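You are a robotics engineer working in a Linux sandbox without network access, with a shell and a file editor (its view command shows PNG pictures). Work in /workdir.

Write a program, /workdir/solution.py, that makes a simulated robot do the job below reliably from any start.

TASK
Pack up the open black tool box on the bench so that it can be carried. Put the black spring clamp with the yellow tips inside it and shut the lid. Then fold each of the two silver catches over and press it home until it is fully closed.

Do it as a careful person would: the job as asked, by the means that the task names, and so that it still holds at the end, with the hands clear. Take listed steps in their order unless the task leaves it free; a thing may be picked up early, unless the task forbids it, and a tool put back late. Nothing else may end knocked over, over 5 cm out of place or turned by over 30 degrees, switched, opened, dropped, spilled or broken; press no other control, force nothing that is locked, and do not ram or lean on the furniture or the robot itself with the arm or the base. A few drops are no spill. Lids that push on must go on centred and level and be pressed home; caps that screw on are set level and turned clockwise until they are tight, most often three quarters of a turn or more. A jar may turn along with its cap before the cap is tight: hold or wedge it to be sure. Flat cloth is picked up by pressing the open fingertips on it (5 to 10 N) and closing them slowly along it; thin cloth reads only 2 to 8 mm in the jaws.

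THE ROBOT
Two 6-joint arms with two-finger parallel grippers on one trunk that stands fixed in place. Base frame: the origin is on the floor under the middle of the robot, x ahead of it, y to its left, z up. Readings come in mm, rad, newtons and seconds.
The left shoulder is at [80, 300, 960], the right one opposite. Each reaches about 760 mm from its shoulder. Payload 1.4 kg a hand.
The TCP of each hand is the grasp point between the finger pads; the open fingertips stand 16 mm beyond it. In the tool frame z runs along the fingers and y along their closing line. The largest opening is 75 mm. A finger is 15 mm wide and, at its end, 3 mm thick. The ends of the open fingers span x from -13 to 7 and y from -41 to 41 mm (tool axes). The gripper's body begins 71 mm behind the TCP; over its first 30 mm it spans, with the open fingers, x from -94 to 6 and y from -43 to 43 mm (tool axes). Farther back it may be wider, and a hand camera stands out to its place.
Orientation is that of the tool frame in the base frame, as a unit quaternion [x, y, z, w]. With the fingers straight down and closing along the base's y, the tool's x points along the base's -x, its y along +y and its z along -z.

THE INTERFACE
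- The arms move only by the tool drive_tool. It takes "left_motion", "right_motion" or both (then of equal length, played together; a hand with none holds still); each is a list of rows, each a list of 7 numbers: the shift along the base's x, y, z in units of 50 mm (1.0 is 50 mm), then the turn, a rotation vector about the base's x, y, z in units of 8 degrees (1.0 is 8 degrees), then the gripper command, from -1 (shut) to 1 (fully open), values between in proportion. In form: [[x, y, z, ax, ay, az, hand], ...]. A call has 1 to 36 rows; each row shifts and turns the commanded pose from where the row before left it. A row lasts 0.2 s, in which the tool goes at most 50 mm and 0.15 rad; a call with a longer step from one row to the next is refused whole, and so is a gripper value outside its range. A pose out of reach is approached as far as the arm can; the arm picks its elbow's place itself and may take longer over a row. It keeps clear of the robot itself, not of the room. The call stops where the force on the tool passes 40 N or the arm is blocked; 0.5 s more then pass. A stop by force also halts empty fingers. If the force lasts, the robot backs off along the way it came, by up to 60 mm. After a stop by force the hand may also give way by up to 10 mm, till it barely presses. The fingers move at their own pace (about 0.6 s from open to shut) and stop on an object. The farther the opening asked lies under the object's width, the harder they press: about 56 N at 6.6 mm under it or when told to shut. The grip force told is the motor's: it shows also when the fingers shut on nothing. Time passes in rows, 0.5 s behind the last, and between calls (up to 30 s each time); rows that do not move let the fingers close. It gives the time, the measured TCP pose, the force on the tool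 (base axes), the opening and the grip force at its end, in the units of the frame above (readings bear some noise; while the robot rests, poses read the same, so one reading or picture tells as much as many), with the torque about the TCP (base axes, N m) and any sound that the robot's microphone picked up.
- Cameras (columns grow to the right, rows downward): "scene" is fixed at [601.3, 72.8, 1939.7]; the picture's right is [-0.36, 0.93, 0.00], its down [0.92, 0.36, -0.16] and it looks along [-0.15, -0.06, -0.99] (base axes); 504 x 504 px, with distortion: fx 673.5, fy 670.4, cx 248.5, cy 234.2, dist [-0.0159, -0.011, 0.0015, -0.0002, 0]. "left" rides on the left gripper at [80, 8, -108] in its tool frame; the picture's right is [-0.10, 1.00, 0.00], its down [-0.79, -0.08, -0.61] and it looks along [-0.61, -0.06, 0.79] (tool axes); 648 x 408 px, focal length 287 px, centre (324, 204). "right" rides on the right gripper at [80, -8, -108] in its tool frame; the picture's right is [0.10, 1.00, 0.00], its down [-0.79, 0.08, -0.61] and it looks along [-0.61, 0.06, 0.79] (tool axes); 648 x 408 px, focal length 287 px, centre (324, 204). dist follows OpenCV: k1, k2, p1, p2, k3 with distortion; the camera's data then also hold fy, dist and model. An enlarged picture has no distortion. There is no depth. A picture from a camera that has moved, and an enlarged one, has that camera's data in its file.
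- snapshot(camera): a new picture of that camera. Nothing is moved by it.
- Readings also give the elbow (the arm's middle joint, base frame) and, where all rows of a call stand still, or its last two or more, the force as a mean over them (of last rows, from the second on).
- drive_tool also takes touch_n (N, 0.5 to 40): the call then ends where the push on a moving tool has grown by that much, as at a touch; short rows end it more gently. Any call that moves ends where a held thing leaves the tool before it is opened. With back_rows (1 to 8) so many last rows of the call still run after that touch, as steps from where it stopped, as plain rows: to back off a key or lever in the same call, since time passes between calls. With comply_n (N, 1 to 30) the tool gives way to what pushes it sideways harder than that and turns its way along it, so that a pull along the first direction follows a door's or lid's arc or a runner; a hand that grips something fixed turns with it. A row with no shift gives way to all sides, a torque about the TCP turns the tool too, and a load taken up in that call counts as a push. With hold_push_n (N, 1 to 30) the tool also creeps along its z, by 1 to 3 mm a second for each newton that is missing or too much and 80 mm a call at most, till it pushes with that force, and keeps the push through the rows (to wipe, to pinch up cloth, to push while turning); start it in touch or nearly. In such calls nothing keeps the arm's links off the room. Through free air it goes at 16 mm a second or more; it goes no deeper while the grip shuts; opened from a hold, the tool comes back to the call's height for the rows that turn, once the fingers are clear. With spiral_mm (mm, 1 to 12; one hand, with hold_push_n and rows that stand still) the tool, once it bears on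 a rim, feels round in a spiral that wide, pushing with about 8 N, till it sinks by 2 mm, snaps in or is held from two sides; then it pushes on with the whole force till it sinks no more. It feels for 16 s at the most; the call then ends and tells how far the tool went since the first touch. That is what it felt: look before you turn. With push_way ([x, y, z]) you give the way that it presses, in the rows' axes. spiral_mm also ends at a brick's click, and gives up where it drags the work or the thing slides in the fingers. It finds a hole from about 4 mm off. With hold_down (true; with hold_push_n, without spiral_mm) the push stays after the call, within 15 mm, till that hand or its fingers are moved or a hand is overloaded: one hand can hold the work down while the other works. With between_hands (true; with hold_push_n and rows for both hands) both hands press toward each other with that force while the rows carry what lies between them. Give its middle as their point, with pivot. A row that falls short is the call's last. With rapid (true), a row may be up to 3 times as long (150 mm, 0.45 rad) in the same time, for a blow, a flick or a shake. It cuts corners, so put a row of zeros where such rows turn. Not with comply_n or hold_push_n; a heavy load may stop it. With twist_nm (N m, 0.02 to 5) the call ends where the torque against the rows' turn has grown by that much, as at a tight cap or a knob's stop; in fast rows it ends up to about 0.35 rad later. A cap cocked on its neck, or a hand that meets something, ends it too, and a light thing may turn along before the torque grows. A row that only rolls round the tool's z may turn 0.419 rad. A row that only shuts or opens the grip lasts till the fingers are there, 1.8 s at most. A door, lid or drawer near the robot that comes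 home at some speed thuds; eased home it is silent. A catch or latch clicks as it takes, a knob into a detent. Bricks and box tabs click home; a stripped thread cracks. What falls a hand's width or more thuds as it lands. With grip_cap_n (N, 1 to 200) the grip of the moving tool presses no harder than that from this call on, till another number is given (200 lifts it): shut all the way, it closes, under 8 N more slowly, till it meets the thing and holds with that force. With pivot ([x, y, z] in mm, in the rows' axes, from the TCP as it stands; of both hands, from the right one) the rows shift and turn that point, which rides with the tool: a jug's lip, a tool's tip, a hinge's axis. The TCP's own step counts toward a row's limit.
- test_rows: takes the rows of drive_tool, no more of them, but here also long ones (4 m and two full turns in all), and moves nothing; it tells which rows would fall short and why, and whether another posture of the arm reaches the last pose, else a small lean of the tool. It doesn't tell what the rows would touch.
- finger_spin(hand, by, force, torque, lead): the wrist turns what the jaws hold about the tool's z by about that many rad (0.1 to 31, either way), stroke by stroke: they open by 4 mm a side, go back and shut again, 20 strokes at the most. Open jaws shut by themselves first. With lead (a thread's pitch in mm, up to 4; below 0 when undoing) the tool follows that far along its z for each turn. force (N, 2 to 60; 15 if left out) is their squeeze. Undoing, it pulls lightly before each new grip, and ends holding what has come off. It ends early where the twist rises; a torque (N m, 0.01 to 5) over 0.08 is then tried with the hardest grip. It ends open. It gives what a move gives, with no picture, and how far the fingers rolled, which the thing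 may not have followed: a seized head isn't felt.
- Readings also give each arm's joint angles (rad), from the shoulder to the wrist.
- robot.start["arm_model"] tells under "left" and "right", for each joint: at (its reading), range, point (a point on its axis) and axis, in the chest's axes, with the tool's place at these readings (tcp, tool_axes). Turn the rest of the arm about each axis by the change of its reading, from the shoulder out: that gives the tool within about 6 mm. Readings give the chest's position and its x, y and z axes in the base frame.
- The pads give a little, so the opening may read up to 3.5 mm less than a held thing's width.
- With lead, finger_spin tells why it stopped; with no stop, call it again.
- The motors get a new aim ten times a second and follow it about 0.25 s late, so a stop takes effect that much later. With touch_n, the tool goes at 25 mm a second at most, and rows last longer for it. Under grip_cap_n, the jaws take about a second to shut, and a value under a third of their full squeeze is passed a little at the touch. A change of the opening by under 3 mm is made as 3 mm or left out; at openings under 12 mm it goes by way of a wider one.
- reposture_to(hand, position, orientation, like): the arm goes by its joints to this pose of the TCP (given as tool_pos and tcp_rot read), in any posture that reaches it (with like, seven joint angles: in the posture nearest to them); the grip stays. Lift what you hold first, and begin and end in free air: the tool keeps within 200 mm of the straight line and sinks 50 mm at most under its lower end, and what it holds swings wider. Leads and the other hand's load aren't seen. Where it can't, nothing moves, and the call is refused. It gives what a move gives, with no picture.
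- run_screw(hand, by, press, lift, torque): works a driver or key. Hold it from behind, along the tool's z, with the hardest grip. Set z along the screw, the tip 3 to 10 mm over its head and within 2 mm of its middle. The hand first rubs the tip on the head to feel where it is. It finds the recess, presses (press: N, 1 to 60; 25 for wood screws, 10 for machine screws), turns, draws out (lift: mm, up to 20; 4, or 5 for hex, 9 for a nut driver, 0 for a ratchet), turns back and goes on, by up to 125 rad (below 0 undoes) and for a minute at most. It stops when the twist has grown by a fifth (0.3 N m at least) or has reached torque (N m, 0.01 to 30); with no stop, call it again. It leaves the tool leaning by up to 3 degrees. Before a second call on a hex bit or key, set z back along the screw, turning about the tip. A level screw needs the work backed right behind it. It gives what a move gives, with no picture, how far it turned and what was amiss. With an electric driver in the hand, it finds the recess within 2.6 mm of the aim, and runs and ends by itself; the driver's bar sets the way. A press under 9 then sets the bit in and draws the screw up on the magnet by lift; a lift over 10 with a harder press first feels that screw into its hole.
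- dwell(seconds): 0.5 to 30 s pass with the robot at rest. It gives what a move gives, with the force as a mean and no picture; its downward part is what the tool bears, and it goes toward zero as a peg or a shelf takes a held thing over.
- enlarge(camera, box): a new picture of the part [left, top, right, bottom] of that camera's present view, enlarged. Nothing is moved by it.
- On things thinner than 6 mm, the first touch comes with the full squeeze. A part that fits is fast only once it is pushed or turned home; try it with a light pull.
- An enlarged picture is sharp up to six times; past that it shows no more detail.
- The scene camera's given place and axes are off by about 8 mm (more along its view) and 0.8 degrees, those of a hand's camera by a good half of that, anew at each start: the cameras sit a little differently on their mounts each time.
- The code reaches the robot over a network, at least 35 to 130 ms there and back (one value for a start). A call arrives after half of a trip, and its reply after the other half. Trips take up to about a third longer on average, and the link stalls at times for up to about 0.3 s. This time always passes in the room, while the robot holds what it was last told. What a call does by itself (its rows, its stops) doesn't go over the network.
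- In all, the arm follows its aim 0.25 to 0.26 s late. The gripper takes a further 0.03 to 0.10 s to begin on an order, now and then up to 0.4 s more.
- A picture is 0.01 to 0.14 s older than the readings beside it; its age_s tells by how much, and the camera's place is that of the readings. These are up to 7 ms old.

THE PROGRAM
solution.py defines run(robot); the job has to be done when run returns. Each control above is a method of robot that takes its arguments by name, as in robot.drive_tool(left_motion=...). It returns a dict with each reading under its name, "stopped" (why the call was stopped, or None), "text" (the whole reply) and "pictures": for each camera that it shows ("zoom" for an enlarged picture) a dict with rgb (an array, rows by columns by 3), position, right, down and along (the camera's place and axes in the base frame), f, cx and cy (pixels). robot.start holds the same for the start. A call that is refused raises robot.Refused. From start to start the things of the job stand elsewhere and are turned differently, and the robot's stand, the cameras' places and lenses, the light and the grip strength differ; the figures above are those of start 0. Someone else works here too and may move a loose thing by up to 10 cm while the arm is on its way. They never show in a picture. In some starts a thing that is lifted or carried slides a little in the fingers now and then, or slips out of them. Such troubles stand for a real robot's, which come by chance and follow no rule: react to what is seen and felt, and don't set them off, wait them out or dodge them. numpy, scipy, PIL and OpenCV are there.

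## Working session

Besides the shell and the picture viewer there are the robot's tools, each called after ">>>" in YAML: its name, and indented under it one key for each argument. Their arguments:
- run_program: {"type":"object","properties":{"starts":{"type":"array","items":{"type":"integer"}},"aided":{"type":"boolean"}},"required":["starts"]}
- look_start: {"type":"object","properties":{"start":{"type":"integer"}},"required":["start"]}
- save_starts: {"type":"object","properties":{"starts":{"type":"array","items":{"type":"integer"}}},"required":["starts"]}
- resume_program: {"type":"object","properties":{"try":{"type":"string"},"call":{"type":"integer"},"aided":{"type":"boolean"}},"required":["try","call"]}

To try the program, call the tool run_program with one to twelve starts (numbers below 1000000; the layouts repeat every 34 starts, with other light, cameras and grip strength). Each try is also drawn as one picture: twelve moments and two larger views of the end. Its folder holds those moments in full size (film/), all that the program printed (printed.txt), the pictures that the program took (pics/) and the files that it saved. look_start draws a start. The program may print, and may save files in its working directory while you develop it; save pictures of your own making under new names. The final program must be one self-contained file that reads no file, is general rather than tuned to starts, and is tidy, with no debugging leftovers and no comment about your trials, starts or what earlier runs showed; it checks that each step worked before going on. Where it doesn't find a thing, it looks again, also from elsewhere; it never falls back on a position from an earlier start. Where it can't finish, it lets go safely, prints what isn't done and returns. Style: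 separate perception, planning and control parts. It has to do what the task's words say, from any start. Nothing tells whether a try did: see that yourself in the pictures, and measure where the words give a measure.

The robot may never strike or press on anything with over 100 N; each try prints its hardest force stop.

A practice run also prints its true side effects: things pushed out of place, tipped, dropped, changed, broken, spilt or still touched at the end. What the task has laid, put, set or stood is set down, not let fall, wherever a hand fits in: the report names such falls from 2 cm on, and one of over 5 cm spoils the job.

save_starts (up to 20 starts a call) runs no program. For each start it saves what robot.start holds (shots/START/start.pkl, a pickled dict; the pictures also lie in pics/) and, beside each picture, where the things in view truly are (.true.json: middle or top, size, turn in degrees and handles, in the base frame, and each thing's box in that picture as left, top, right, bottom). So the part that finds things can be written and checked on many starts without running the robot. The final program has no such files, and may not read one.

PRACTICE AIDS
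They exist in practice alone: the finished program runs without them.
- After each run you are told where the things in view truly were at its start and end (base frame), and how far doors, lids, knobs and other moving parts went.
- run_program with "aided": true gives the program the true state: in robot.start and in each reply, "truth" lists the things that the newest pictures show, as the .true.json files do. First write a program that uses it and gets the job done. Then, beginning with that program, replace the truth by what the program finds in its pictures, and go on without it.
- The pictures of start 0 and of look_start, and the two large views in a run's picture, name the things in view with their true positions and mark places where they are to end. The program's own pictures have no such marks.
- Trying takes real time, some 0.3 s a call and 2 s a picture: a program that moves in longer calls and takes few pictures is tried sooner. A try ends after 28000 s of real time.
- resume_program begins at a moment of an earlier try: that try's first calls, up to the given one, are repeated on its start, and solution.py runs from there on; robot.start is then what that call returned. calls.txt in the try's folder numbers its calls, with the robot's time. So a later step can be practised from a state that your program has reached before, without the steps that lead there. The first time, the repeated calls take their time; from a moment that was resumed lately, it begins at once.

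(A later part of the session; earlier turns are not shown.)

```bash
cd /workdir && cat src/p2_vision.py src/p3_finding.py
```

```text
# ============================================================================= perception

SHADE, YELLOW, BLUE = 0, 1, 2


class View:
    """A picture with its camera. Its maps are low on dark things, low on yellow things and high on white things."""

    def __init__(self, picture, pose=None):
        axes = np.column_stack([picture["right"], picture["down"], picture["along"]])
        self.pose = pose or Pose(picture["position"], Rotation.from_matrix(axes).as_matrix())
        self.focus = np.array([picture["f"], picture.get("fy", picture["f"])])
        self.centre = np.array([picture["cx"], picture["cy"]]) - 0.5
        self.distortion = picture.get("dist")
        rgb = cv2.GaussianBlur(np.asarray(picture["rgb"], np.float32), (0, 0), 0.8)
        red, green, blue = cv2.split(rgb)
        yellow = (np.minimum(red, green) - blue - 0.7 * np.abs(red - green)) / (np.maximum(red, green) + 60)
        self.maps = np.dstack([1.4 * np.log(rgb.mean(2) + 50), -4 * yellow, np.log(blue + 30)])
        self.usable = np.ones(red.shape, np.uint8)

    def project(self, points, pose=None):
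        """Pixel places of points; those behind the camera land far outside the picture."""
        seen = (pose or self.pose).local(points)
        flat = seen[..., :2] / np.maximum(seen[..., 2:], 1.0)
        if self.distortion is not None:
            k1, k2, p1, p2, k3 = self.distortion
            x, y = np.moveaxis(np.clip(flat, -1, 1), -1, 0)
            r = x * x + y * y
            bend = k1 * r + k2 * r ** 2 + k3 * r ** 3
            flat = flat + np.stack([x * bend + 2 * p1 * x * y + p2 * (r + 2 * x * x),
                                    y * bend + 2 * p2 * x * y + p1 * (r + 2 * y * y)], -1)
        return np.clip(self.centre + self.focus * flat, -2e4, 2e4)

    def hide(self, points):
        """Leaves the part of the picture that these points enclose out of all fits."""
        ahead = points[self.pose.local(points)[:, 2] > 10]
        if len(ahead) > 2:
            outline = cv2.convexHull(self.project(ahead).astype(np.int32))
            cv2.fillConvexPoly(self.usable, outline, 0)
            cv2.polylines(self.usable, [outline], True, 0, 14)

    def hide_balls(self, balls, margin):
        for ball, pixel, seen in zip(balls, self.project(balls[:, :3]), self.pose.local(balls[:, :3])):
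            if seen[2] > ball[3] + margin:
                radius = self.focus[0] * (ball[3] + margin) * np.linalg.norm(seen) / seen[2] ** 2
                cv2.circle(self.usable, (int(pixel[0]), int(pixel[1])), int(min(radius, 2000)), 0, -1)

    def shows(self, pixels):
        height, width = self.usable.shape
        u, v = np.moveaxis(np.round(pixels).astype(int), -1, 0)
        inside = (u > 2) & (v > 2) & (u < width - 3) & (v < height - 3)
        return inside & (self.usable[v.clip(0, height - 1), u.clip(0, width - 1)] > 0)


def sample(image, pixels):
    """Values of an image at a two-dimensional array of pixel places."""
    return cv2.remap(image, pixels.astype(np.float32), None, cv2.INTER_LINEAR, borderMode=cv2.BORDER_REPLICATE)


class Edges:
    """Points on edges of a thing. Toward `outward` the edge's map rises; if not `signed`, it may also fall."""

    def __init__(self, points, tangents, outward, channel=SHADE, signed=True):
        self.points, self.tangents = points, tangents
        self.outward = np.broadcast_to(outward, points.shape)
        self.channel = np.broadcast_to(channel, len(points))
        self.signed = np.broadcast_to(signed, len(points))

    def columns(self):
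        return self.points, self.tangents, self.outward, self.channel, self.signed

    def __getitem__(self, index):
        return Edges(*(column[index] for column in self.columns()))

    @staticmethod
    def join(parts):
        return Edges(*map(np.concatenate, zip(*(part.columns() for part in parts))))

    def placed(self, pose):
        return Edges(pose.place(self.points), self.tangents @ pose.R.T, self.outward @ pose.R.T,
                     self.channel, self.signed)

    def normals(self, view, camera):
        """Unit vectors across the edges in the picture, pointing outward."""
        pixels = view.project(self.points, camera)
        across = unit(view.project(self.points + self.tangents, camera) - pixels)[:, ::-1] * [1, -1]
        side = dot(across, view.project(self.points + self.outward, camera) - pixels)
        return across * np.where(side < 0, -1, 1)[:, None]


class Fit:
    """How a model lies on a picture: its parameters, and what share of how many edge points is found."""

    def __init__(self, x, support=0.0, count=0):
        self.x, self.support, self.count = x, support, count


def edge_offsets(view, edges, pixels, normals, reach):
    """For each edge point, how far across it the best matching edge lies, and how strong that is (0 to 1)."""
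    steps = np.arange(-reach - 2, reach + 3.0)
    places = pixels[:, None] + steps[:, None] * normals[:, None]
    profiles = sample(view.maps, places)[np.arange(len(pixels)), :, edges.channel]
    slope = (profiles[:, 2:] - profiles[:, :-2]) / 2
    slope = np.where(edges.signed[:, None], slope, np.maximum(slope, -0.7 * slope))
    before, here, after = slope[:, :-2], slope[:, 1:-1], slope[:, 2:]
    strength = np.clip(here / 0.12, 0, None) * (here >= before) * (here > after) * view.shows(places[:, 2:-2])
    best = np.argmax(np.sqrt(strength) * np.exp(-(steps[2:-2] / (reach + 1)) ** 2), axis=1)
    pick = np.arange(len(pixels)), best
    between = 0.5 * (before - after)[pick] / np.minimum((before - 2 * here + after)[pick], -1e-6)
    return steps[2:-2][best] + between.clip(-1, 1), np.minimum(strength[pick], 1)


def refine(view, edges_for, camera_for, spread, x, reaches):
    """Moves the parameters x until the model's edges lie on the picture's; `spread` is their prior."""
    fit = Fit(x)
    for reach in reaches:
        camera = camera_for(x)
        edges = edges_for(camera)
        edges = edges[view.shows(view.project(edges.points, camera))]
        if len(edges.points) < 12:
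            return Fit(x)
        pixels, normals = view.project(edges.points, camera), edges.normals(view, camera)
        offsets, strength = edge_offsets(view, edges, pixels, normals, reach)
        slopes = np.stack([dot(view.project(edges.points, camera_for(x + step)) - pixels, normals)
                           for step in np.diag(spread / 100)], -1) * 100
        step = np.zeros(len(x))
        for width in (reach, reach / 2, reach / 4):
            weights = 0.25 * strength / (1 + ((offsets - slopes @ step) / max(width, 0.8)) ** 2) ** 2
            information = slopes.T @ (slopes * weights[:, None]) + np.eye(len(x))
            step = np.linalg.solve(information, slopes.T @ (weights * offsets) - x / spread)
        x = x + step * spread
        support = np.mean(np.minimum(2 * strength, 1) * np.exp(-((offsets - slopes @ step) / 2) ** 2))
        fit = Fit(x, support, len(offsets))
    return fit


def fit_model(view, edges_for, camera_for, spread, guesses=None, tries=5):
    """Lays a model on a picture. camera_for(x) gives the camera in the model's frame for parameters x."""
    spread = np.asarray(spread, float)
    if guesses is None:
        guesses = np.random.default_rng(0).normal(size=(3000, len(spread))) * spread
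    camera = camera_for(0 * spread)
    edges = edges_for(camera)
    edges = edges[view.shows(view.project(edges.points, camera))]
    starts = [0 * spread]
    if len(edges.points) >= 12:
        edges = edges[::max(1, len(edges.points) // 120)]
        blurred = cv2.GaussianBlur(view.maps, (0, 0), 4.0)
        across = 5 * edges.normals(view, camera)
        cameras = camera_for(guesses)
        pixels = view.project(edges.points, Pose(cameras.p[:, None], cameras.R))
        rise = sample(blurred, pixels + across) - sample(blurred, pixels - across)
        rise = rise[:, np.arange(len(across)), edges.channel] * view.shows(pixels)
        rise = np.where(edges.signed, rise, np.maximum(rise, -0.5 * rise))
        starts += list(guesses[np.argsort(-np.tanh(rise / 0.5).mean(1))[:tries]])
    fits = [refine(view, edges_for, camera_for, spread, x, (12, 8, 5, 3, 3)) for x in starts]
    return max(fits, key=lambda fit: fit.support * fit.count - np.sum((fit.x / spread) ** 2))


def finger_edges(opening):
    """The outline of both fingers as the hand camera sees it, in the tool frame."""
    parts = []
    for side in (-1, 1):
        inner = side * opening / 2
        back = [(FINGER_EDGE, inner + side * thickness, z) for z, _, thickness in FINGER[:6]]
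        slant = [(FINGER_EDGE, inner, FINGERTIP[2])] + [(low, inner, z) for z, low, _ in FINGER[:5]]
        tip = [slant[0], back[0]]
        for line, outward, spacing in ((tip, Z, 0.7), (slant, -side * Y, 2.5), (back, side * Y, 2.0)):
            parts.append(Edges(*resample(line, spacing), outward))
    return Edges.join(parts)


def rounded_ring(half_x, low_y, high_y, radius, z):
    """Points round a level rectangle with round corners."""
    corners = ((half_x - radius, high_y - radius), (radius - half_x, high_y - radius),
               (radius - half_x, low_y + radius), (half_x - radius, low_y + radius))
    ring = [(x + radius * np.cos(a), y + radius * np.sin(a), z)
            for quarter, (x, y) in enumerate(corners) for a in np.pi / 2 * (quarter + np.linspace(0, 1, 4))]
    return np.vstack([ring, resample(ring + ring[:1], 25)[0]])


def plate_edges(x, half_width, y, low, high, sides=(0, 1, 2, 3), signed=True):
    """The rim of a bright upright plate that faces along y; its sides count from the lower one."""
    corners = np.array([(x - half_width, y, low), (x + half_width, y, low), (x + half_width, y, high),
                        (x - half_width, y, high), (x - half_width, y, low)])
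    lines = (resample(corners[side:side + 2], 4) for side in sides)
    return Edges.join([Edges(points, tangents, np.cross(tangents, Y), SHADE, signed) for points, tangents in lines])


def rounded_block(centre, half_sizes, radius, yaw=0.0):
    """Points on the round corners of a level block."""
    ways = unit(grid([0, 1, 2], [0, 1, 2], [0, 1, 2])[1:])
    corners = grid([-1, 1], [-1, 1], [-1, 1])[:, None] * (np.subtract(half_sizes, radius) + radius * ways)
    return Pose.flat(*centre, yaw).place(corners.reshape(-1, 3))


def outline_edges(view, solids, camera, spacing, channel):
    """The common outline of convex solids, each given by points on it."""
    outlines = []
    for solid in solids:
        solid = solid[camera.local(solid)[:, 2] > 15]
        if len(solid) > 2:
            pixels = view.project(solid, camera).astype(np.float32)
            order = cv2.convexHull(pixels, returnPoints=False)[:, 0]
            outlines.append((solid[np.r_[order, order[0]]], pixels[order]))
    parts = []
    for corners, own in outlines:
        points, tangents = resample(corners, spacing)
        outward = unit(np.cross(tangents, points - camera.p))
        outward *= np.sign(dot(outward, points - corners.mean(0)))[:, None]
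        free = [all(polygon is own or cv2.pointPolygonTest(polygon, tuple(pixel), False) < 0 for _, polygon in outlines)
                for pixel in view.project(points + 8 * outward, camera)]
        parts.append(Edges(points, tangents, outward, channel)[np.array(free)])
    return parts


def box_solids(lid):
    """Points on the box's body and on its lid, in the box frame."""
    body = [rounded_ring(BOX_HALF_LENGTH - inset, inset - BOX_HALF_WIDTH, BOX_HALF_WIDTH - inset, 5, z)
            for inset, z in ((BOX_TAPER, 0), (0, BOX_HEIGHT))]
    cover = [rounded_ring(LID_HALF_LENGTH - inset, 2 + inset, LID_DEPTH - inset, 11, z)
             for inset, z in ((0, 3), (3.2, LID_HEIGHT - 5.4), (8.6, LID_HEIGHT))]
    return np.vstack(body), lid_pose(Pose(), lid).place(np.vstack(cover))


def box_edges(view, lid, catches):
    """A function that gives the edges which the box shows to a camera, in the box frame."""
    solids, cover = box_solids(lid), lid_pose(Pose(), lid)

    def edges_for(camera):
        parts = outline_edges(view, solids, camera, 8, SHADE)
        for part in parts:
            part.signed = cover.local(part.points)[:, 2] < (LID_HEIGHT / 2 if lid < 45 else np.inf)
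        for place, angle in zip(CATCH_PLACES, catches):
            if cover.local(camera.p)[1] > LID_DEPTH + 30 and angle > 45:
                low, sides = (-12.5, (0, 1, 2, 3)) if lid > 6 else (2, (1, 2, 3))
                parts.append(plate_edges(place, 19.7, LID_DEPTH + 4.3, low, 22.4, sides).placed(cover))
            if camera.p[1] > BOX_HALF_WIDTH + 80 and angle > 45:
                parts.append(plate_edges(place, 23, CATCH_HINGE[0], 96, 125, (1, 2, 3) if lid > 6 else (1, 3)))
            if camera.p[1] > BOX_HALF_WIDTH:
                plate = plate_edges(0, CATCH_HALF_WIDTH, CATCH_FACE, 6, CATCH_LENGTH - 4, (1, 3), signed=False)
                parts.append(plate.placed(catch_pose(Pose(), place, angle)))
        return Edges.join(parts)

    return edges_for


def clamp_edges(view):
    """A function that gives the outlines of the clamp's yellow parts and of its rivet, in the clamp frame."""
    sleeve = rounded_block((-60.7, 38.6, CLAMP_LEVEL), (24.9, 6.4, 9.9), 5.5, np.radians(-6.5))
    solids = sleeve, sleeve * [1, -1, 1], rounded_block((58.1, 0, CLAMP_LEVEL), (10.2, 7.5, 11.5), 2.5)
    spokes = np.array([(np.cos(a), np.sin(a), 0) for a in np.radians(np.arange(0, 360, 30))])
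    rivet = Edges(6.2 * spokes + (0.8, 0, 22.5), np.cross(Z, spokes), -spokes)
    arms = np.vstack([resample(line, 4)[0] for line in (CLAMP_ARM, CLAMP_ARM * MIRROR)])

    def edges_for(camera):
        edges = Edges.join([rivet, *outline_edges(view, solids, camera, 3, YELLOW)])
        rays, centres = edges.points - camera.p, arms[:, :3] - camera.p
        nearest = np.minimum(rays @ centres.T / dot(rays, rays)[:, None], 1)[..., None] * rays[:, None]
        return edges[(np.linalg.norm(nearest - centres, axis=-1) > arms[:, 3]).all(1)]

    return edges_for


BOX_SEEN, CLAMP_SEEN, CLAMP_SEEN_FROM_ABOVE = 0.55, 0.45, 0.62  # the share of the edges that has to be found


class Sighting:
    """Where a thing was seen, how the camera is truly turned against its reading, and how well that fits."""

    def __init__(self, pose, twist, fit):
        self.pose, self.twist, self.support, self.count = pose, twist, fit.support, fit.count
        self.merit = fit.support * fit.count


def locate(view, pivot, edges_for, guess, spread, guesses=None):
    """Fits a level thing near a guess. The spread is of its x, y, z and yaw and of the camera's turn about a pivot."""

    def thing(x):
        return Pose(guess.p + x[..., :3], turn(x[..., 3:4] * Z) @ guess.R)

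    def camera_for(x):
        twist = turn(x[..., 4:])
        return thing(x).inverse() @ Pose(pivot + twist @ (view.pose.p - pivot), twist @ view.pose.R)

    fit = fit_model(view, edges_for, camera_for, spread, guesses)
    return Sighting(thing(fit.x), turn(fit.x[4:]), fit)


def fit_mount(view, hand, opening):
    """The camera's true place on the hand, from where it sees the fingers, and how well that fits."""
    mount, edges = hand.inverse() @ view.pose, finger_edges(opening)
    fit = fit_model(view, lambda camera: edges, mount.nudged, (4, 4, 4, 0.007, 0.007, 0.007))
    return mount.nudged(fit.x), fit.support


def hide_hand(view, hand, opening):
    for side in (-1, 1):
        view.hide(hand.place([(x, side * (opening / 2 + y), z) for z, low, thickness in FINGER
                              for x in (low, FINGER_EDGE) for y in (0, thickness)]))
    view.hide(hand.place(grid([-96, FINGER_EDGE], [-55, 55], [-64, -100])))


def hide_box(view, box, lid, catches):
    for solid in box_solids(lid):
        view.hide(box.place(solid))
    for place, angle in zip(CATCH_PLACES, catches):
        plate = grid([-CATCH_HALF_WIDTH, CATCH_HALF_WIDTH], [CATCH_FACE], [0, CATCH_LENGTH])
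        view.hide(catch_pose(box, place, angle).place(plate))


def search_box(view, lid, catches):
    """Looks for the box all over the part of the bench that the arms reach, in the scene camera's view."""
    middle = Pose((560, 0, BENCH_HEIGHT))
    guesses = grid(np.arange(-180, 181, 12), np.arange(-240, 241, 12), [0], np.radians(np.arange(-36, 37, 4)), [0], [0], [0])
    look = box_edges(view, lid, catches)
    rough = locate(view, middle.p, look, middle, (150, 150, 5, 0.5, 0.002, 0.002, 0.002), guesses)
    return locate(view, rough.pose.p, look, rough.pose, (10, 10, 10, 0.03, 0.01, 0.01, 0.001))


def plan_view(view, centre, half_size, cell):
    """A picture's maps and usable part as seen from straight above on a level square; rows run along y."""
    steps = np.arange(-half_size, half_size + cell / 2, cell)
    points = centre + np.stack([*np.meshgrid(steps, steps), np.zeros((len(steps), len(steps)))], -1)
    pixels = view.project(points)
    return points, sample(view.maps, pixels), view.shows(pixels)


def clamp_guesses(view, centre, half_size, channels, count=4, cell=3.0):
    """The poses around a point at which the picture looks most like the clamp."""
    points, maps, usable = plan_view(view, centre + CLAMP_LEVEL * Z, half_size + 90, cell)
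    narrow = cv2.morphologyEx(maps, cv2.MORPH_BLACKHAT, cv2.getStructuringElement(cv2.MORPH_ELLIPSE, (11, 11)))
    narrow = cv2.GaussianBlur(np.clip(narrow[..., :2] / [1.0, 0.7], 0, 1) * usable[..., None], (0, 0), 1.0)
    lines = {SHADE: (CLAMP_ARM[1:], CLAMP_ARM[1:] * MIRROR), YELLOW: (CLAMP_SLEEVE, CLAMP_SLEEVE * MIRROR, CLAMP_JAWS)}
    yaws, reach = np.radians(np.arange(0, 360, 6)), int(100 / cell)
    scores = np.zeros((len(yaws),) + usable.shape)
    for channel in channels:
        for line in lines[channel]:
            spots = resample(line, 4)[0][:, :3]
            for score, yaw in zip(scores, yaws):
                columns, rows, _ = np.round(spots @ turn(yaw * Z).T / cell).astype(int).T + reach
                kernel = np.zeros((2 * reach + 1,) * 2)
                np.add.at(kernel, (rows, columns), 1 / len(spots))
                score += cv2.filter2D(narrow[..., channel], -1, kernel, borderType=cv2.BORDER_CONSTANT)
    guesses = []
    for _ in range(count):
        index, row, column = np.unravel_index(np.argmax(scores), scores.shape)
        guesses.append(Pose.flat(*points[row, column, :2], centre[2], yaws[index]))
        alike = np.cos(yaws - yaws[index]) > 0.85
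        scores[alike, max(row - 8, 0):row + 9, max(column - 8, 0):column + 9] = 0
    return guesses


def search_clamp(view, pivot, centre, half_size, twist, in_box=False):
    """Looks for the clamp around a point of the bench or, by its yellow parts alone, of the box's floor."""
    channels = (YELLOW,) if in_box else (SHADE, YELLOW)
    edges_for = clamp_edges(view)
    sightings = [locate(view, guess.p if pivot is None else pivot, edges_for, guess, (8, 8, 6, 0.08, twist, twist, 0.001))
                 for guess in clamp_guesses(view, centre, half_size, channels)]
    return max(sightings, key=lambda sighting: sighting.merit)


def find_litter(view, clamp, half_size=160.0, cell=4.0):
    """Balls over whatever else stands out from the bench around the clamp."""
    points, maps, usable = plan_view(view, clamp.p + 9 * Z, half_size, cell)
    white = (60 * (maps[..., BLUE] - 3)).clip(0, 255).astype(np.uint8)
    filled = np.where(usable, white, np.median(white[usable])).astype(np.uint8)
    contrast = (white - cv2.medianBlur(filled, 15).astype(float)) / 60
    marked = (usable & ((contrast > 0.25) | (contrast < -0.6))).astype(np.uint8)
    spots = points[cv2.erode(marked, np.ones((3, 3))) > 0]
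    balls = np.pad(spots, ((0, 0), (0, 1)), constant_values=8.0)
    balls = balls[ball_gap(balls[:, None], place_balls(clamp, clamp_balls())) > 3]
    return balls[np.unique(np.round(balls[:, :2] / 7), axis=0, return_index=True)[1]]
```

```bash
cd /workdir/dev && for f in log.py dv.py ed.py t.py t2.py t3.py e7.py res.py; do echo "#### $f"; cat $f; done; ls; ls ../runs
```

```text
#### log.py


# ---- development logging (never in the final file)
import pickle as _pk, time as _tm, traceback as _tb
np.set_printoptions(precision=1, suppress=True, linewidth=220)
_F = open("dbg.txt", "w"); _LOG = []; _CALLS = []; _T = {}; _S = {"n": 0, "pic": 0}
def _w(*a): print(*a, file=_F, flush=True)
def _deg(x): x = np.array(x, float); x[..., 3:] = np.degrees(x[..., 3:]); return x
class _Proxy:
    def __init__(s, r): s.r = r; s.start = r.start; s.Refused = r.Refused; s.truth(r.start)
    def truth(s, rep):
        for t in rep.get("truth") or []: _T[t["name"]] = t
    def drive_tool(s, **k):
        rep = s.r.drive_tool(**k); _S["n"] += 1; _S["rep"] = rep
        extra = [l for l in rep["text"].split("\n") if l and not l.startswith(("left_", "right_", "chest", "clock", "truth"))]
        extra = [l for l in extra if "joints allow" not in l and "stops so far" not in l]
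        if extra: _w("   !! call", _S["n"], extra)
        _CALLS.append(dict(n=_S["n"], rows=k, rep={a: b for a, b in rep.items() if a not in ("pictures", "truth")}))
        return rep
    def snapshot(s, camera):
        rep = s.r.snapshot(camera=camera); _S["n"] += 1; _S["pic"] += 1; s.truth(rep); _S["picture"] = rep["pictures"][camera]; _S["cam"] = camera; _S["truth"] = rep.get("truth"); return rep
    def __getattr__(s, n): return getattr(s.r, n)
def _state(room):
    return dict(box=room.box and (room.box.p, room.box.R), clamp=room.clamp and (room.clamp.p, room.clamp.R), lid=room.lid, catches=list(room.catches), litter=room.litter,
                arms=[{k: ((v.p, v.R) if isinstance(v, Pose) else np.copy(v)) for k, v in a.__dict__.items() if k not in ("kinematics", "side")} for a in room.arms])
def _true(room):
    out = ""
    if "tool box" in _T:
        tb = Pose.flat(*_T["tool box"]["centre"][:2], 860, 0); out += f"TRUE box {tb.p[:2]} {_T['tool box'].get('yaw')}"
        out += " " + str([_T[n].get("now") for n in ("tool box lid", "tool box right catch", "tool box left catch") if n in _T])
        if "spring clamp" in _T and room.clamp is not None:
            t = _T["spring clamp"]; c = Pose.flat(*t["handles"][0][:2], 860, np.radians(t["yaw"])) @ Pose((43, 0, 0))
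            out += f" clamp err {_deg((tb.inverse() @ c).change_to(room.box.inverse() @ room.clamp))[[0, 1, 5]]}"
    return out
_locate, _fitm = locate, fit_model
def fit_model(*a, **k):
    f = _fitm(*a, **k); _S.setdefault("fits", []).append((round(float(f.support), 2), f.count)); return f
def _eye(name):
    f = getattr(Eyes, name)
    def g(self, *a, **k):
        before = _state(self.room); sp = self.scene_pose; _S["fits"] = []; arm = a[0] if a and isinstance(a[0], Arm) else None; h = arm and arm.pose; t = _tm.process_time()
        r = f(self, *a, **k)
        if arm:
            m = arm.kinematics.forward(arm.angles).inverse() @ View(_S["picture"]).pose; d = np.linalg.norm(np.abs(m.p) - [80, 8, 108])
        if name != "held_pose": show = r
        else: show = r and _deg(a[1].change_to(r))
        if name == "sight_box": show = f"{r} lid {self.room.lid}"
        _w(f"  [{_S['n']}/p{_S['pic']}] {name} {arm.side if arm else ''} -> {show}", sorted(_S["fits"], key=lambda f: -f[0] * f[1])[:3], f"hand+={_deg(h.change_to(arm.pose))}" if arm else "", _true(self.room), f"{_tm.process_time() - t:.1f}s")
        _LOG.append(dict(name=name, n=_S["pic"], side=arm and arm.side, pic=_S["picture"], before=before, after=_state(self.room), scene=sp and (sp.p, sp.R), truth=_S["truth"], args=[(x.p, x.R) if isinstance(x, Pose) else x for x in a if not isinstance(x, Arm)]))
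        return r
    setattr(Eyes, name, g)
for _n in [n for n, v in Eyes.__dict__.items() if callable(v) and n not in ("__init__", "picture", "view", "check_mount")]: _eye(_n)
def _step(name):
    f = getattr(Packer, name)
    def g(self, *a, **k):
        _w(f"[{_S['n']}] {name}", *[x.side if isinstance(x, Arm) else x for x in a if isinstance(x, (Arm, int))])
        try: return f(self, *a, **k)
        except Exception as e: _w(f"  raised in {name}: {e!r}"); raise
    setattr(Packer, name, g)
for _n in [n for n, v in Packer.__dict__.items() if callable(v) and n not in ("__init__", "persist", "stand_off", "go_to_lookout", "press", "grasp_still_suits", "look_at_clamp", "check_hold")]: _step(_n)
_follow, _grip, _drive, _press, _pg, _pl = Rig.follow, Rig.set_grip, Rig.drive, Rig.press, plan_grasp, Packer.lay_clamp
def _fol(self, arm, postures, speed, *a, **k):
    _follow(self, arm, postures, speed, *a, **k); e = _deg(arm.pose_at(postures[-1]).change_to(arm.pose))
    _w(f"    [{_S['n']}] follow {arm.side[0]} at {self.room.box.local(arm.pose.p).round()} err {e[:3]} {np.linalg.norm(e[3:]):.1f}d F {np.round(_S['rep'][arm.side + '_force'])} w {arm.opening:.0f}", "touch" if k.get("touching") else "")
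def _gr(self, arm, opening, *a, **k): _grip(self, arm, opening, *a, **k); _w(f"    [{_S['n']}] grip {arm.side[0]} {opening:.0f} -> {arm.opening:.1f}")
def _dr(self, ways, *a, **k):
    try: _drive(self, ways, *a, **k)
    finally: _CALLS[-1]["aims"] = {a.side: a.aim.copy() for a in self.room.arms}; _CALLS[-1]["press"] = _S.get("press")
    if _S.get("press"): _w(f"     [{_S['n']}] press", *[f"{a.side[0]} {self.room.box.local(a.pose.at(FINGERTIP))} F {np.round(_S['rep'][a.side + '_force'])} off {np.linalg.norm(a.kinematics.forward(a.aim).p - a.kinematics.forward(a.angles).p):.0f}" for a in ways])
def _pr(self, ways, *a, **k):
    _S["press"] = True; _w("    press axes", *[(a.pose.R[:, 2] * 100).round() for a in ways])
    try: return _press(self, ways, *a, **k)
    finally: _S["press"] = False
def plan_grasp(room, arm):
    g = _pg(room, arm); _w("    grasp site", g.held.inverse().p[:2].round(), "lean", round(np.degrees(np.arcsin(g.snug.R[2, 1]))), "tilt", round(np.degrees(np.arccos(-g.snug.R[2, 2]))), "clamp", room.box.local(room.clamp.p), round(np.degrees(room.clamp.yaw)), "litter", len(room.litter)); return g
Rig.follow, Rig.set_grip, Rig.drive, Rig.press = _fol, _gr, _dr, _pr
_run = run
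def run(robot):
    try: _run(_Proxy(robot))
    except Exception: _w(_tb.format_exc()); print(_tb.format_exc()[-600:])
    finally: _pk.dump((robot.start, _LOG), open("log.pkl", "wb")); _pk.dump(_CALLS, open("calls.pkl", "wb"))
#### dv.py
import glob,json,pickle,time
exec(''.join(open(f).read() for f in sorted(glob.glob('/workdir/src/p*.py'))))
np.set_printoptions(precision=1,suppress=True,linewidth=200)
def loadpic(path):
    c=json.load(open(path.replace('.png','.json'))); c['rgb']=cv2.imread(path)[:,:,::-1].copy(); return c
def things(s): return {x['name']:x for x in json.load(open(f'/workdir/shots/{s}/pics/000_scene.true.json'))['things']}
def start(s): return pickle.load(open(f'/workdir/shots/{s}/start.pkl','rb'))
def draw(pic,view,edges,cam,sc=1.5,crop=None,text='',gamma=.6):
    im=cv2.resize((255*(pic['rgb']/255.)**gamma).astype(np.uint8),None,fx=sc,fy=sc,interpolation=cv2.INTER_CUBIC)
    px=view.project(edges.points,cam); ok=view.shows(px); e=edges[ok]; px=px[ok]
    if len(px):
      off,st=edge_offsets(view,e,px,e.normals(view,cam),3)
      for p,o,s in zip(px,off,st):
        cv2.circle(im,tuple(np.round(((p+.5)*sc-.5)*16).astype(int).tolist()),18,(0,255,0) if abs(o)<1.5 and s>.2 else (255,0,0),-1,cv2.LINE_AA,4)
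    if crop is not None:
        x0,y0,x1,y1=[int(c*sc) for c in crop]; im=np.pad(im,((600,600),(600,600),(0,0)))[y0+600:y1+600,x0+600:x1+600].copy()
    cv2.putText(im,text,(4,14),0,.45,(0,255,255)); return im
def sheet(ims,nc,path='/workdir/pics/m.png'):
    h=max(i.shape[0] for i in ims); w=max(i.shape[1] for i in ims)
    ims=[np.pad(i,((0,h-i.shape[0]),(0,w-i.shape[1]),(0,0))) for i in ims]; ims+=[0*ims[0]]*(-len(ims)%nc)
    cv2.imwrite(path,np.vstack([np.hstack(ims[i:i+nc]) for i in range(0,len(ims),nc)])[:,:,::-1])
def deg(x): x=np.array(x,float); x[...,3:]=np.degrees(x[...,3:]); return x
def loadlog(d):
    st,LOG=pickle.load(open(f'/workdir/runs/{d}/log.pkl','rb')); return st,LOG
def tr(e,name):
    for t in e['truth'] or []:
        if t['name']==name: return t
def true_box(st): return Pose((*tr(st,'tool box')['centre'][:2],860.))
def mounts(st,LOG):
    M={}
    for side in ('left','right'):
        fs=[]
        for e in LOG:
            if e['side']==side and e['w']>70:
                v=View(e['pic']); m=Pose(*e['pose']).inverse()@v.pose; ed=finger_edges(e['w'])
                fs.append(fit_model(v,lambda c:ed,m.nudged,[4,4,4,.007,.007,.007]))
        if fs:
            best=sorted(fs,key=lambda f:-f.support)[:3]; M[side]=(m.nudged(np.mean([f.x for f in best],0)),fs)
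    return M
def hide_hand(v,hand,w):
    for side in (-1,1):
        P=np.array([(x,side*(w/2+t*k),z) for z,low,t in FINGER for x in (low,7) for k in (0,1)]); v.hide(hand.place(P))
    v.hide(hand.place(grid([-96,7],[-55,55],[-64,-100])))
def restore(st,state):
    arms=[Arm(st,'left'),Arm(st,'right')]; room=Room(arms,state['box'] and Pose(*state['box'])); room.clamp=state['clamp'] and Pose(*state['clamp']); room.lid=state['lid']; room.catches=list(state['catches']); room.litter=state['litter']
    for a,d in zip(arms,state['arms']):
        for k,v in d.items(): setattr(a,k,Pose(*v) if isinstance(v,tuple) else (v if v.ndim else v.item()))
    return room
def replay(st,e,when='after'):
    room=restore(st,e[when]); eyes=Eyes.__new__(Eyes); eyes.room=room; eyes.scene_pose=e['scene'] and Pose(*e['scene']); eyes.picture=lambda c:e['pic']
    arm=e['side'] and room.arms[e['side']=='right']; return room,eyes,arm
def overlay(st,e,sc=1,crop=None):
    room,eyes,arm=replay(st,e); v=eyes.view(arm); cam=room.box.inverse()@v.pose; ed=[box_edges(v,room.lid,room.catches)(cam).placed(room.box)]
    if room.clamp: ed.append(clamp_edges(v)(room.clamp.inverse()@v.pose).placed(room.clamp))
    if arm:
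        full=View(e['pic'],v.pose); ed=Edges.join(ed); ed=ed[v.shows(v.project(ed.points))]; ed=[ed,finger_edges(arm.opening).placed(arm.pose)]; v=full
    return draw(e['pic'],v,Edges.join(ed),v.pose,sc,crop,f"p{e['n']} {e['name']} {e['side']}")
def show(run,ns,nc=2,sc=1.1):
    st,LOG=loadlog(run); sheet([overlay(st,e,sc) for n in ns for e in LOG if e['n']==n],nc)
#### ed.py
def sub(p,*pairs):
    p='/workdir/'+('src/' if '/' not in p else '')+p; s=open(p).read()
    for a,b in pairs:
        if isinstance(a,tuple):
            i=s.index(a[0]); j=s.index(a[1],i) if a[1] else len(s); s=s[:i]+b+s[j:]
        else:
            assert a in s,(p,a); s=s.replace(a,b)
    open(p,'w').write(s)
#### t.py
from dv import *
import sys
def tclamp(t): return Pose.flat(*t['handles'][0][:2],860,np.radians(t['yaw']))@Pose((43,0,0))
def pen(box): return place_balls(box,np.array([(160,y,9,9) for y in range(125,250,8)],float))
for s in map(int,sys.argv[1:]):
    st=start(s); T=things(s); arms=[Arm(st,'left'),Arm(st,'right')]; L=arms[0]
    room=Room(arms,Pose((*T['tool box']['centre'][:2],860.))); room.clamp=tclamp(T['spring clamp']); room.litter=pen(room.box)
    for a in arms: a.angles=plan_lift(a)[-1]
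    t=time.time(); L.angles=plan_look(room,L,room.box.at((0,100,80)),450,(.3,-1,-.6))
    try: g=plan_grasp(room,L)
    except Mishap as e: print(s,e); continue
    l=plan_laying(room,L,g.held,g.width); cl=g.snug@g.held; lay=room.box.inverse()@l.pose@g.held
    print(s,'site',g.held.inverse().p[:2].round(),'lean',round(np.degrees(np.arcsin(g.snug.R[2,1]))),'tilt',round(np.degrees(np.arccos(-g.snug.R[2,2]))),'skew',round((np.degrees(cl.yaw-room.clamp.yaw)+180)%360-180),'gap',round(room.clearance(L,g.way_in(L),hand_balls(g.opening),('bench','clamp')).min()),'lay',round(l.cost,1),round(np.degrees(np.arccos(min(1,lay.R[2,2])))),round(time.time()-t,1))
#### t2.py
from dv import *
st=start(0)
for bx in (505,520,570,620,635):
  for by in (25,-35,-95):
   out=[]
   for we in (-4,5):
    L,R=Arm(st,'left'),Arm(st,'right'); room=Room((L,R),Pose((bx,by,860))); R.wrist_error[3]=L.wrist_error[3]=np.radians(we); L.angles=np.radians([13,17,54,81,43,-102.])
    try:
        P=plan_straddle(room,R); A=np.array([R.angles_for(p) for p in P]); out.append(f"reach {lid_pose(room.box,105).local(P[1].p)[1]:.0f} m {np.degrees(R.margin(A).min()):.0f} q0 {np.degrees(A[0]).round()} q1 {np.degrees(A[-1]).round()}")
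    except Mishap as m: out.append(str(m))
   print(bx,by,out[0],'|',out[1][:14])
#### t3.py
from dv import *
import sys
def tclamp(t): return Pose.flat(*t['handles'][0][:2],860,np.radians(t['yaw']))@Pose((43,0,0))
def pen(box): return place_balls(box,np.array([(160,y,9,9) for y in range(125,250,8)],float))
rng=np.random.default_rng(int(sys.argv[1])); n=bad=0
for s in map(int,sys.argv[2:]):
  for rep in range(3):
    st=start(s); T=things(s); arms=[Arm(st,'left'),Arm(st,'right')]; L=arms[0]
    room=Room(arms,Pose((*T['tool box']['centre'][:2],860.))); c=tclamp(T['spring clamp']); room.litter=pen(room.box)
    for k in range(200):
        d=rng.uniform(30,100); a=rng.uniform(0,6.28); cc=c.nudged(np.r_[d*np.cos(a),d*np.sin(a),0,0,0,rng.normal()*.2])
        B=place_balls(cc,clamp_balls()); loc=room.box.local(B[:,:3])
        if loc[:,1].max()<275 and loc[:,0].min()>-228 and room.gap(B,('bench',))>5 and ball_gap(B,room.litter)>0 and loc[:,0].max()<230: break
    else: continue
    room.clamp=cc
    for a in arms: a.angles=plan_lift(a)[-1]
    t=time.time(); L.angles=plan_look(room,L,room.box.at((0,100,80)),450,(.3,-1,-.6)); n+=1
    try: g=plan_grasp(room,L)
    except Mishap as e: bad+=1; print(s,'box',room.box.p[:2],'from',room.box.local(c.p)[:2],'to',room.box.local(cc.p)[:2],round(np.degrees(cc.yaw)),round(d),'reach',round(np.linalg.norm(cc.p[:2]-[80,300])),e,flush=True); continue
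print(bad,n)
#### e7.py


import pickle
def run(robot):
    np.set_printoptions(precision=1, suppress=True, linewidth=200)
    st, _ = pickle.load(open('/workdir/runs/016_start14/log.pkl', 'rb')); C = {c['n']: c for c in pickle.load(open('/workdir/runs/016_start14/calls.pkl', 'rb'))}
    arms = [Arm(st, s) for s in ('left', 'right')]; room = Room(arms); rig = Rig(robot, room)
    for a in arms: a.read(robot.start); a.aim = C[131]['aims'][a.side]; a.grip = 0
    def show(t):
        print(t, *[f"{a.side[0]} {a.pose.at(FINGERTIP)} F {a.force.round()} off {np.linalg.norm(a.kinematics.forward(a.aim).p - a.kinematics.forward(a.angles).p):.0f} dq {np.degrees(a.aim-a.angles)[[0,4]]}" for a in arms])
    show('start'); ways = {arms[0]: -Y, arms[1]: Y}
    def tip(arm): return arm.kinematics.forward(arm.angles) @ Pose(FINGERTIP)
    tips = {a: tip(a) for a in arms}; opts = {}
    class R:
        Refused = robot.Refused
        def drive_tool(s, **k):
            k = {a: [[r[0], 0, *r[2:]] for r in rows] + [[0, 0, 0, 0, 0, 0, -1]] * 4 for a, rows in k.items()}
            return robot.drive_tool(**k, **opts)
    rig.robot = R()
    try:
        for n in range(7):
            for arm, way in ways.items():
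                e = tip(arm).change_to(tips[arm]); slide = np.r_[0.6 * (e[:3] - way * dot(e[:3], way)), 0.3 * e[3:]]
                step = [arm.aim + give(arm, arm.angles, 2.5 * way) + np.linalg.solve(arm.kinematics.jacobian(arm.angles, FINGERTIP), slide)]
                opts.update(hold_push_n=min(16.5 + 2.5 * n, 30), push_way=way.tolist())
                rig.drive({arm: step}, 10, rest=2); show(opts['hold_push_n'])
    except Mishap as e: print(e)
#### res.py


def resumed(robot, run_name):
    """A Packer in the state that an earlier try had after its last look before this moment."""
    st, LOG = _pk.load(open(f'/workdir/runs/{run_name}/log.pkl', 'rb')); C = _pk.load(open(f'/workdir/runs/{run_name}/calls.pkl', 'rb'))
    e = [e for e in LOG if e['n'] == RESUME_PICTURE][-1]; state = e['after']
    proxy = _Proxy(robot); proxy.start = st; p = Packer(proxy); room = p.room
    room.box = Pose(*state['box']); room.clamp = state['clamp'] and Pose(*state['clamp']); room.lid = state['lid']; room.catches = list(state['catches']); room.litter = state['litter']
    for a, d in zip(room.arms, state['arms']):
        for k, v in d.items(): setattr(a, k, Pose(*v) if isinstance(v, tuple) else (v if v.ndim else v.item()))
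    p.eyes.scene_pose = Pose(*e['scene'])
    return p
def run(robot):
    p = resumed(robot, RESUME_RUN)
    try: experiment(p)
    except Exception: _w(_tb.format_exc()); print(_tb.format_exc()[-600:])
    finally: _pk.dump((p.rig.robot.start, _LOG), open("log.pkl", "wb")); _pk.dump(_CALLS, open("calls.pkl", "wb"))
a.py
base.py
cal.py
cal2.py
cal3.py
col.py
dv.py
e1.py
e2.py
e3.py
e4.py
e5.py
e6.py
e7.py
ed.py
fake.py
fr.py
hd.pkl
hd.py
lib.py
log.py
mont.py
old_control.py
rect.py
res.py
stop_clamp.py
t.py
t2.py
t3.py
002_start1
004_start0
005_start0
006_start0
007_start0
008_start0
009_start0
010_start0
010_start1
010_start5
010_start9
011_start0
012_start0
013_start1
013_start14
013_start21
013_start7
014_start14
015_start14
016_start14
016_start21
016_start31
016_start7
017_start14
018_start14
019_start14
020_start14
021_start14
022_start14
023_start14
```

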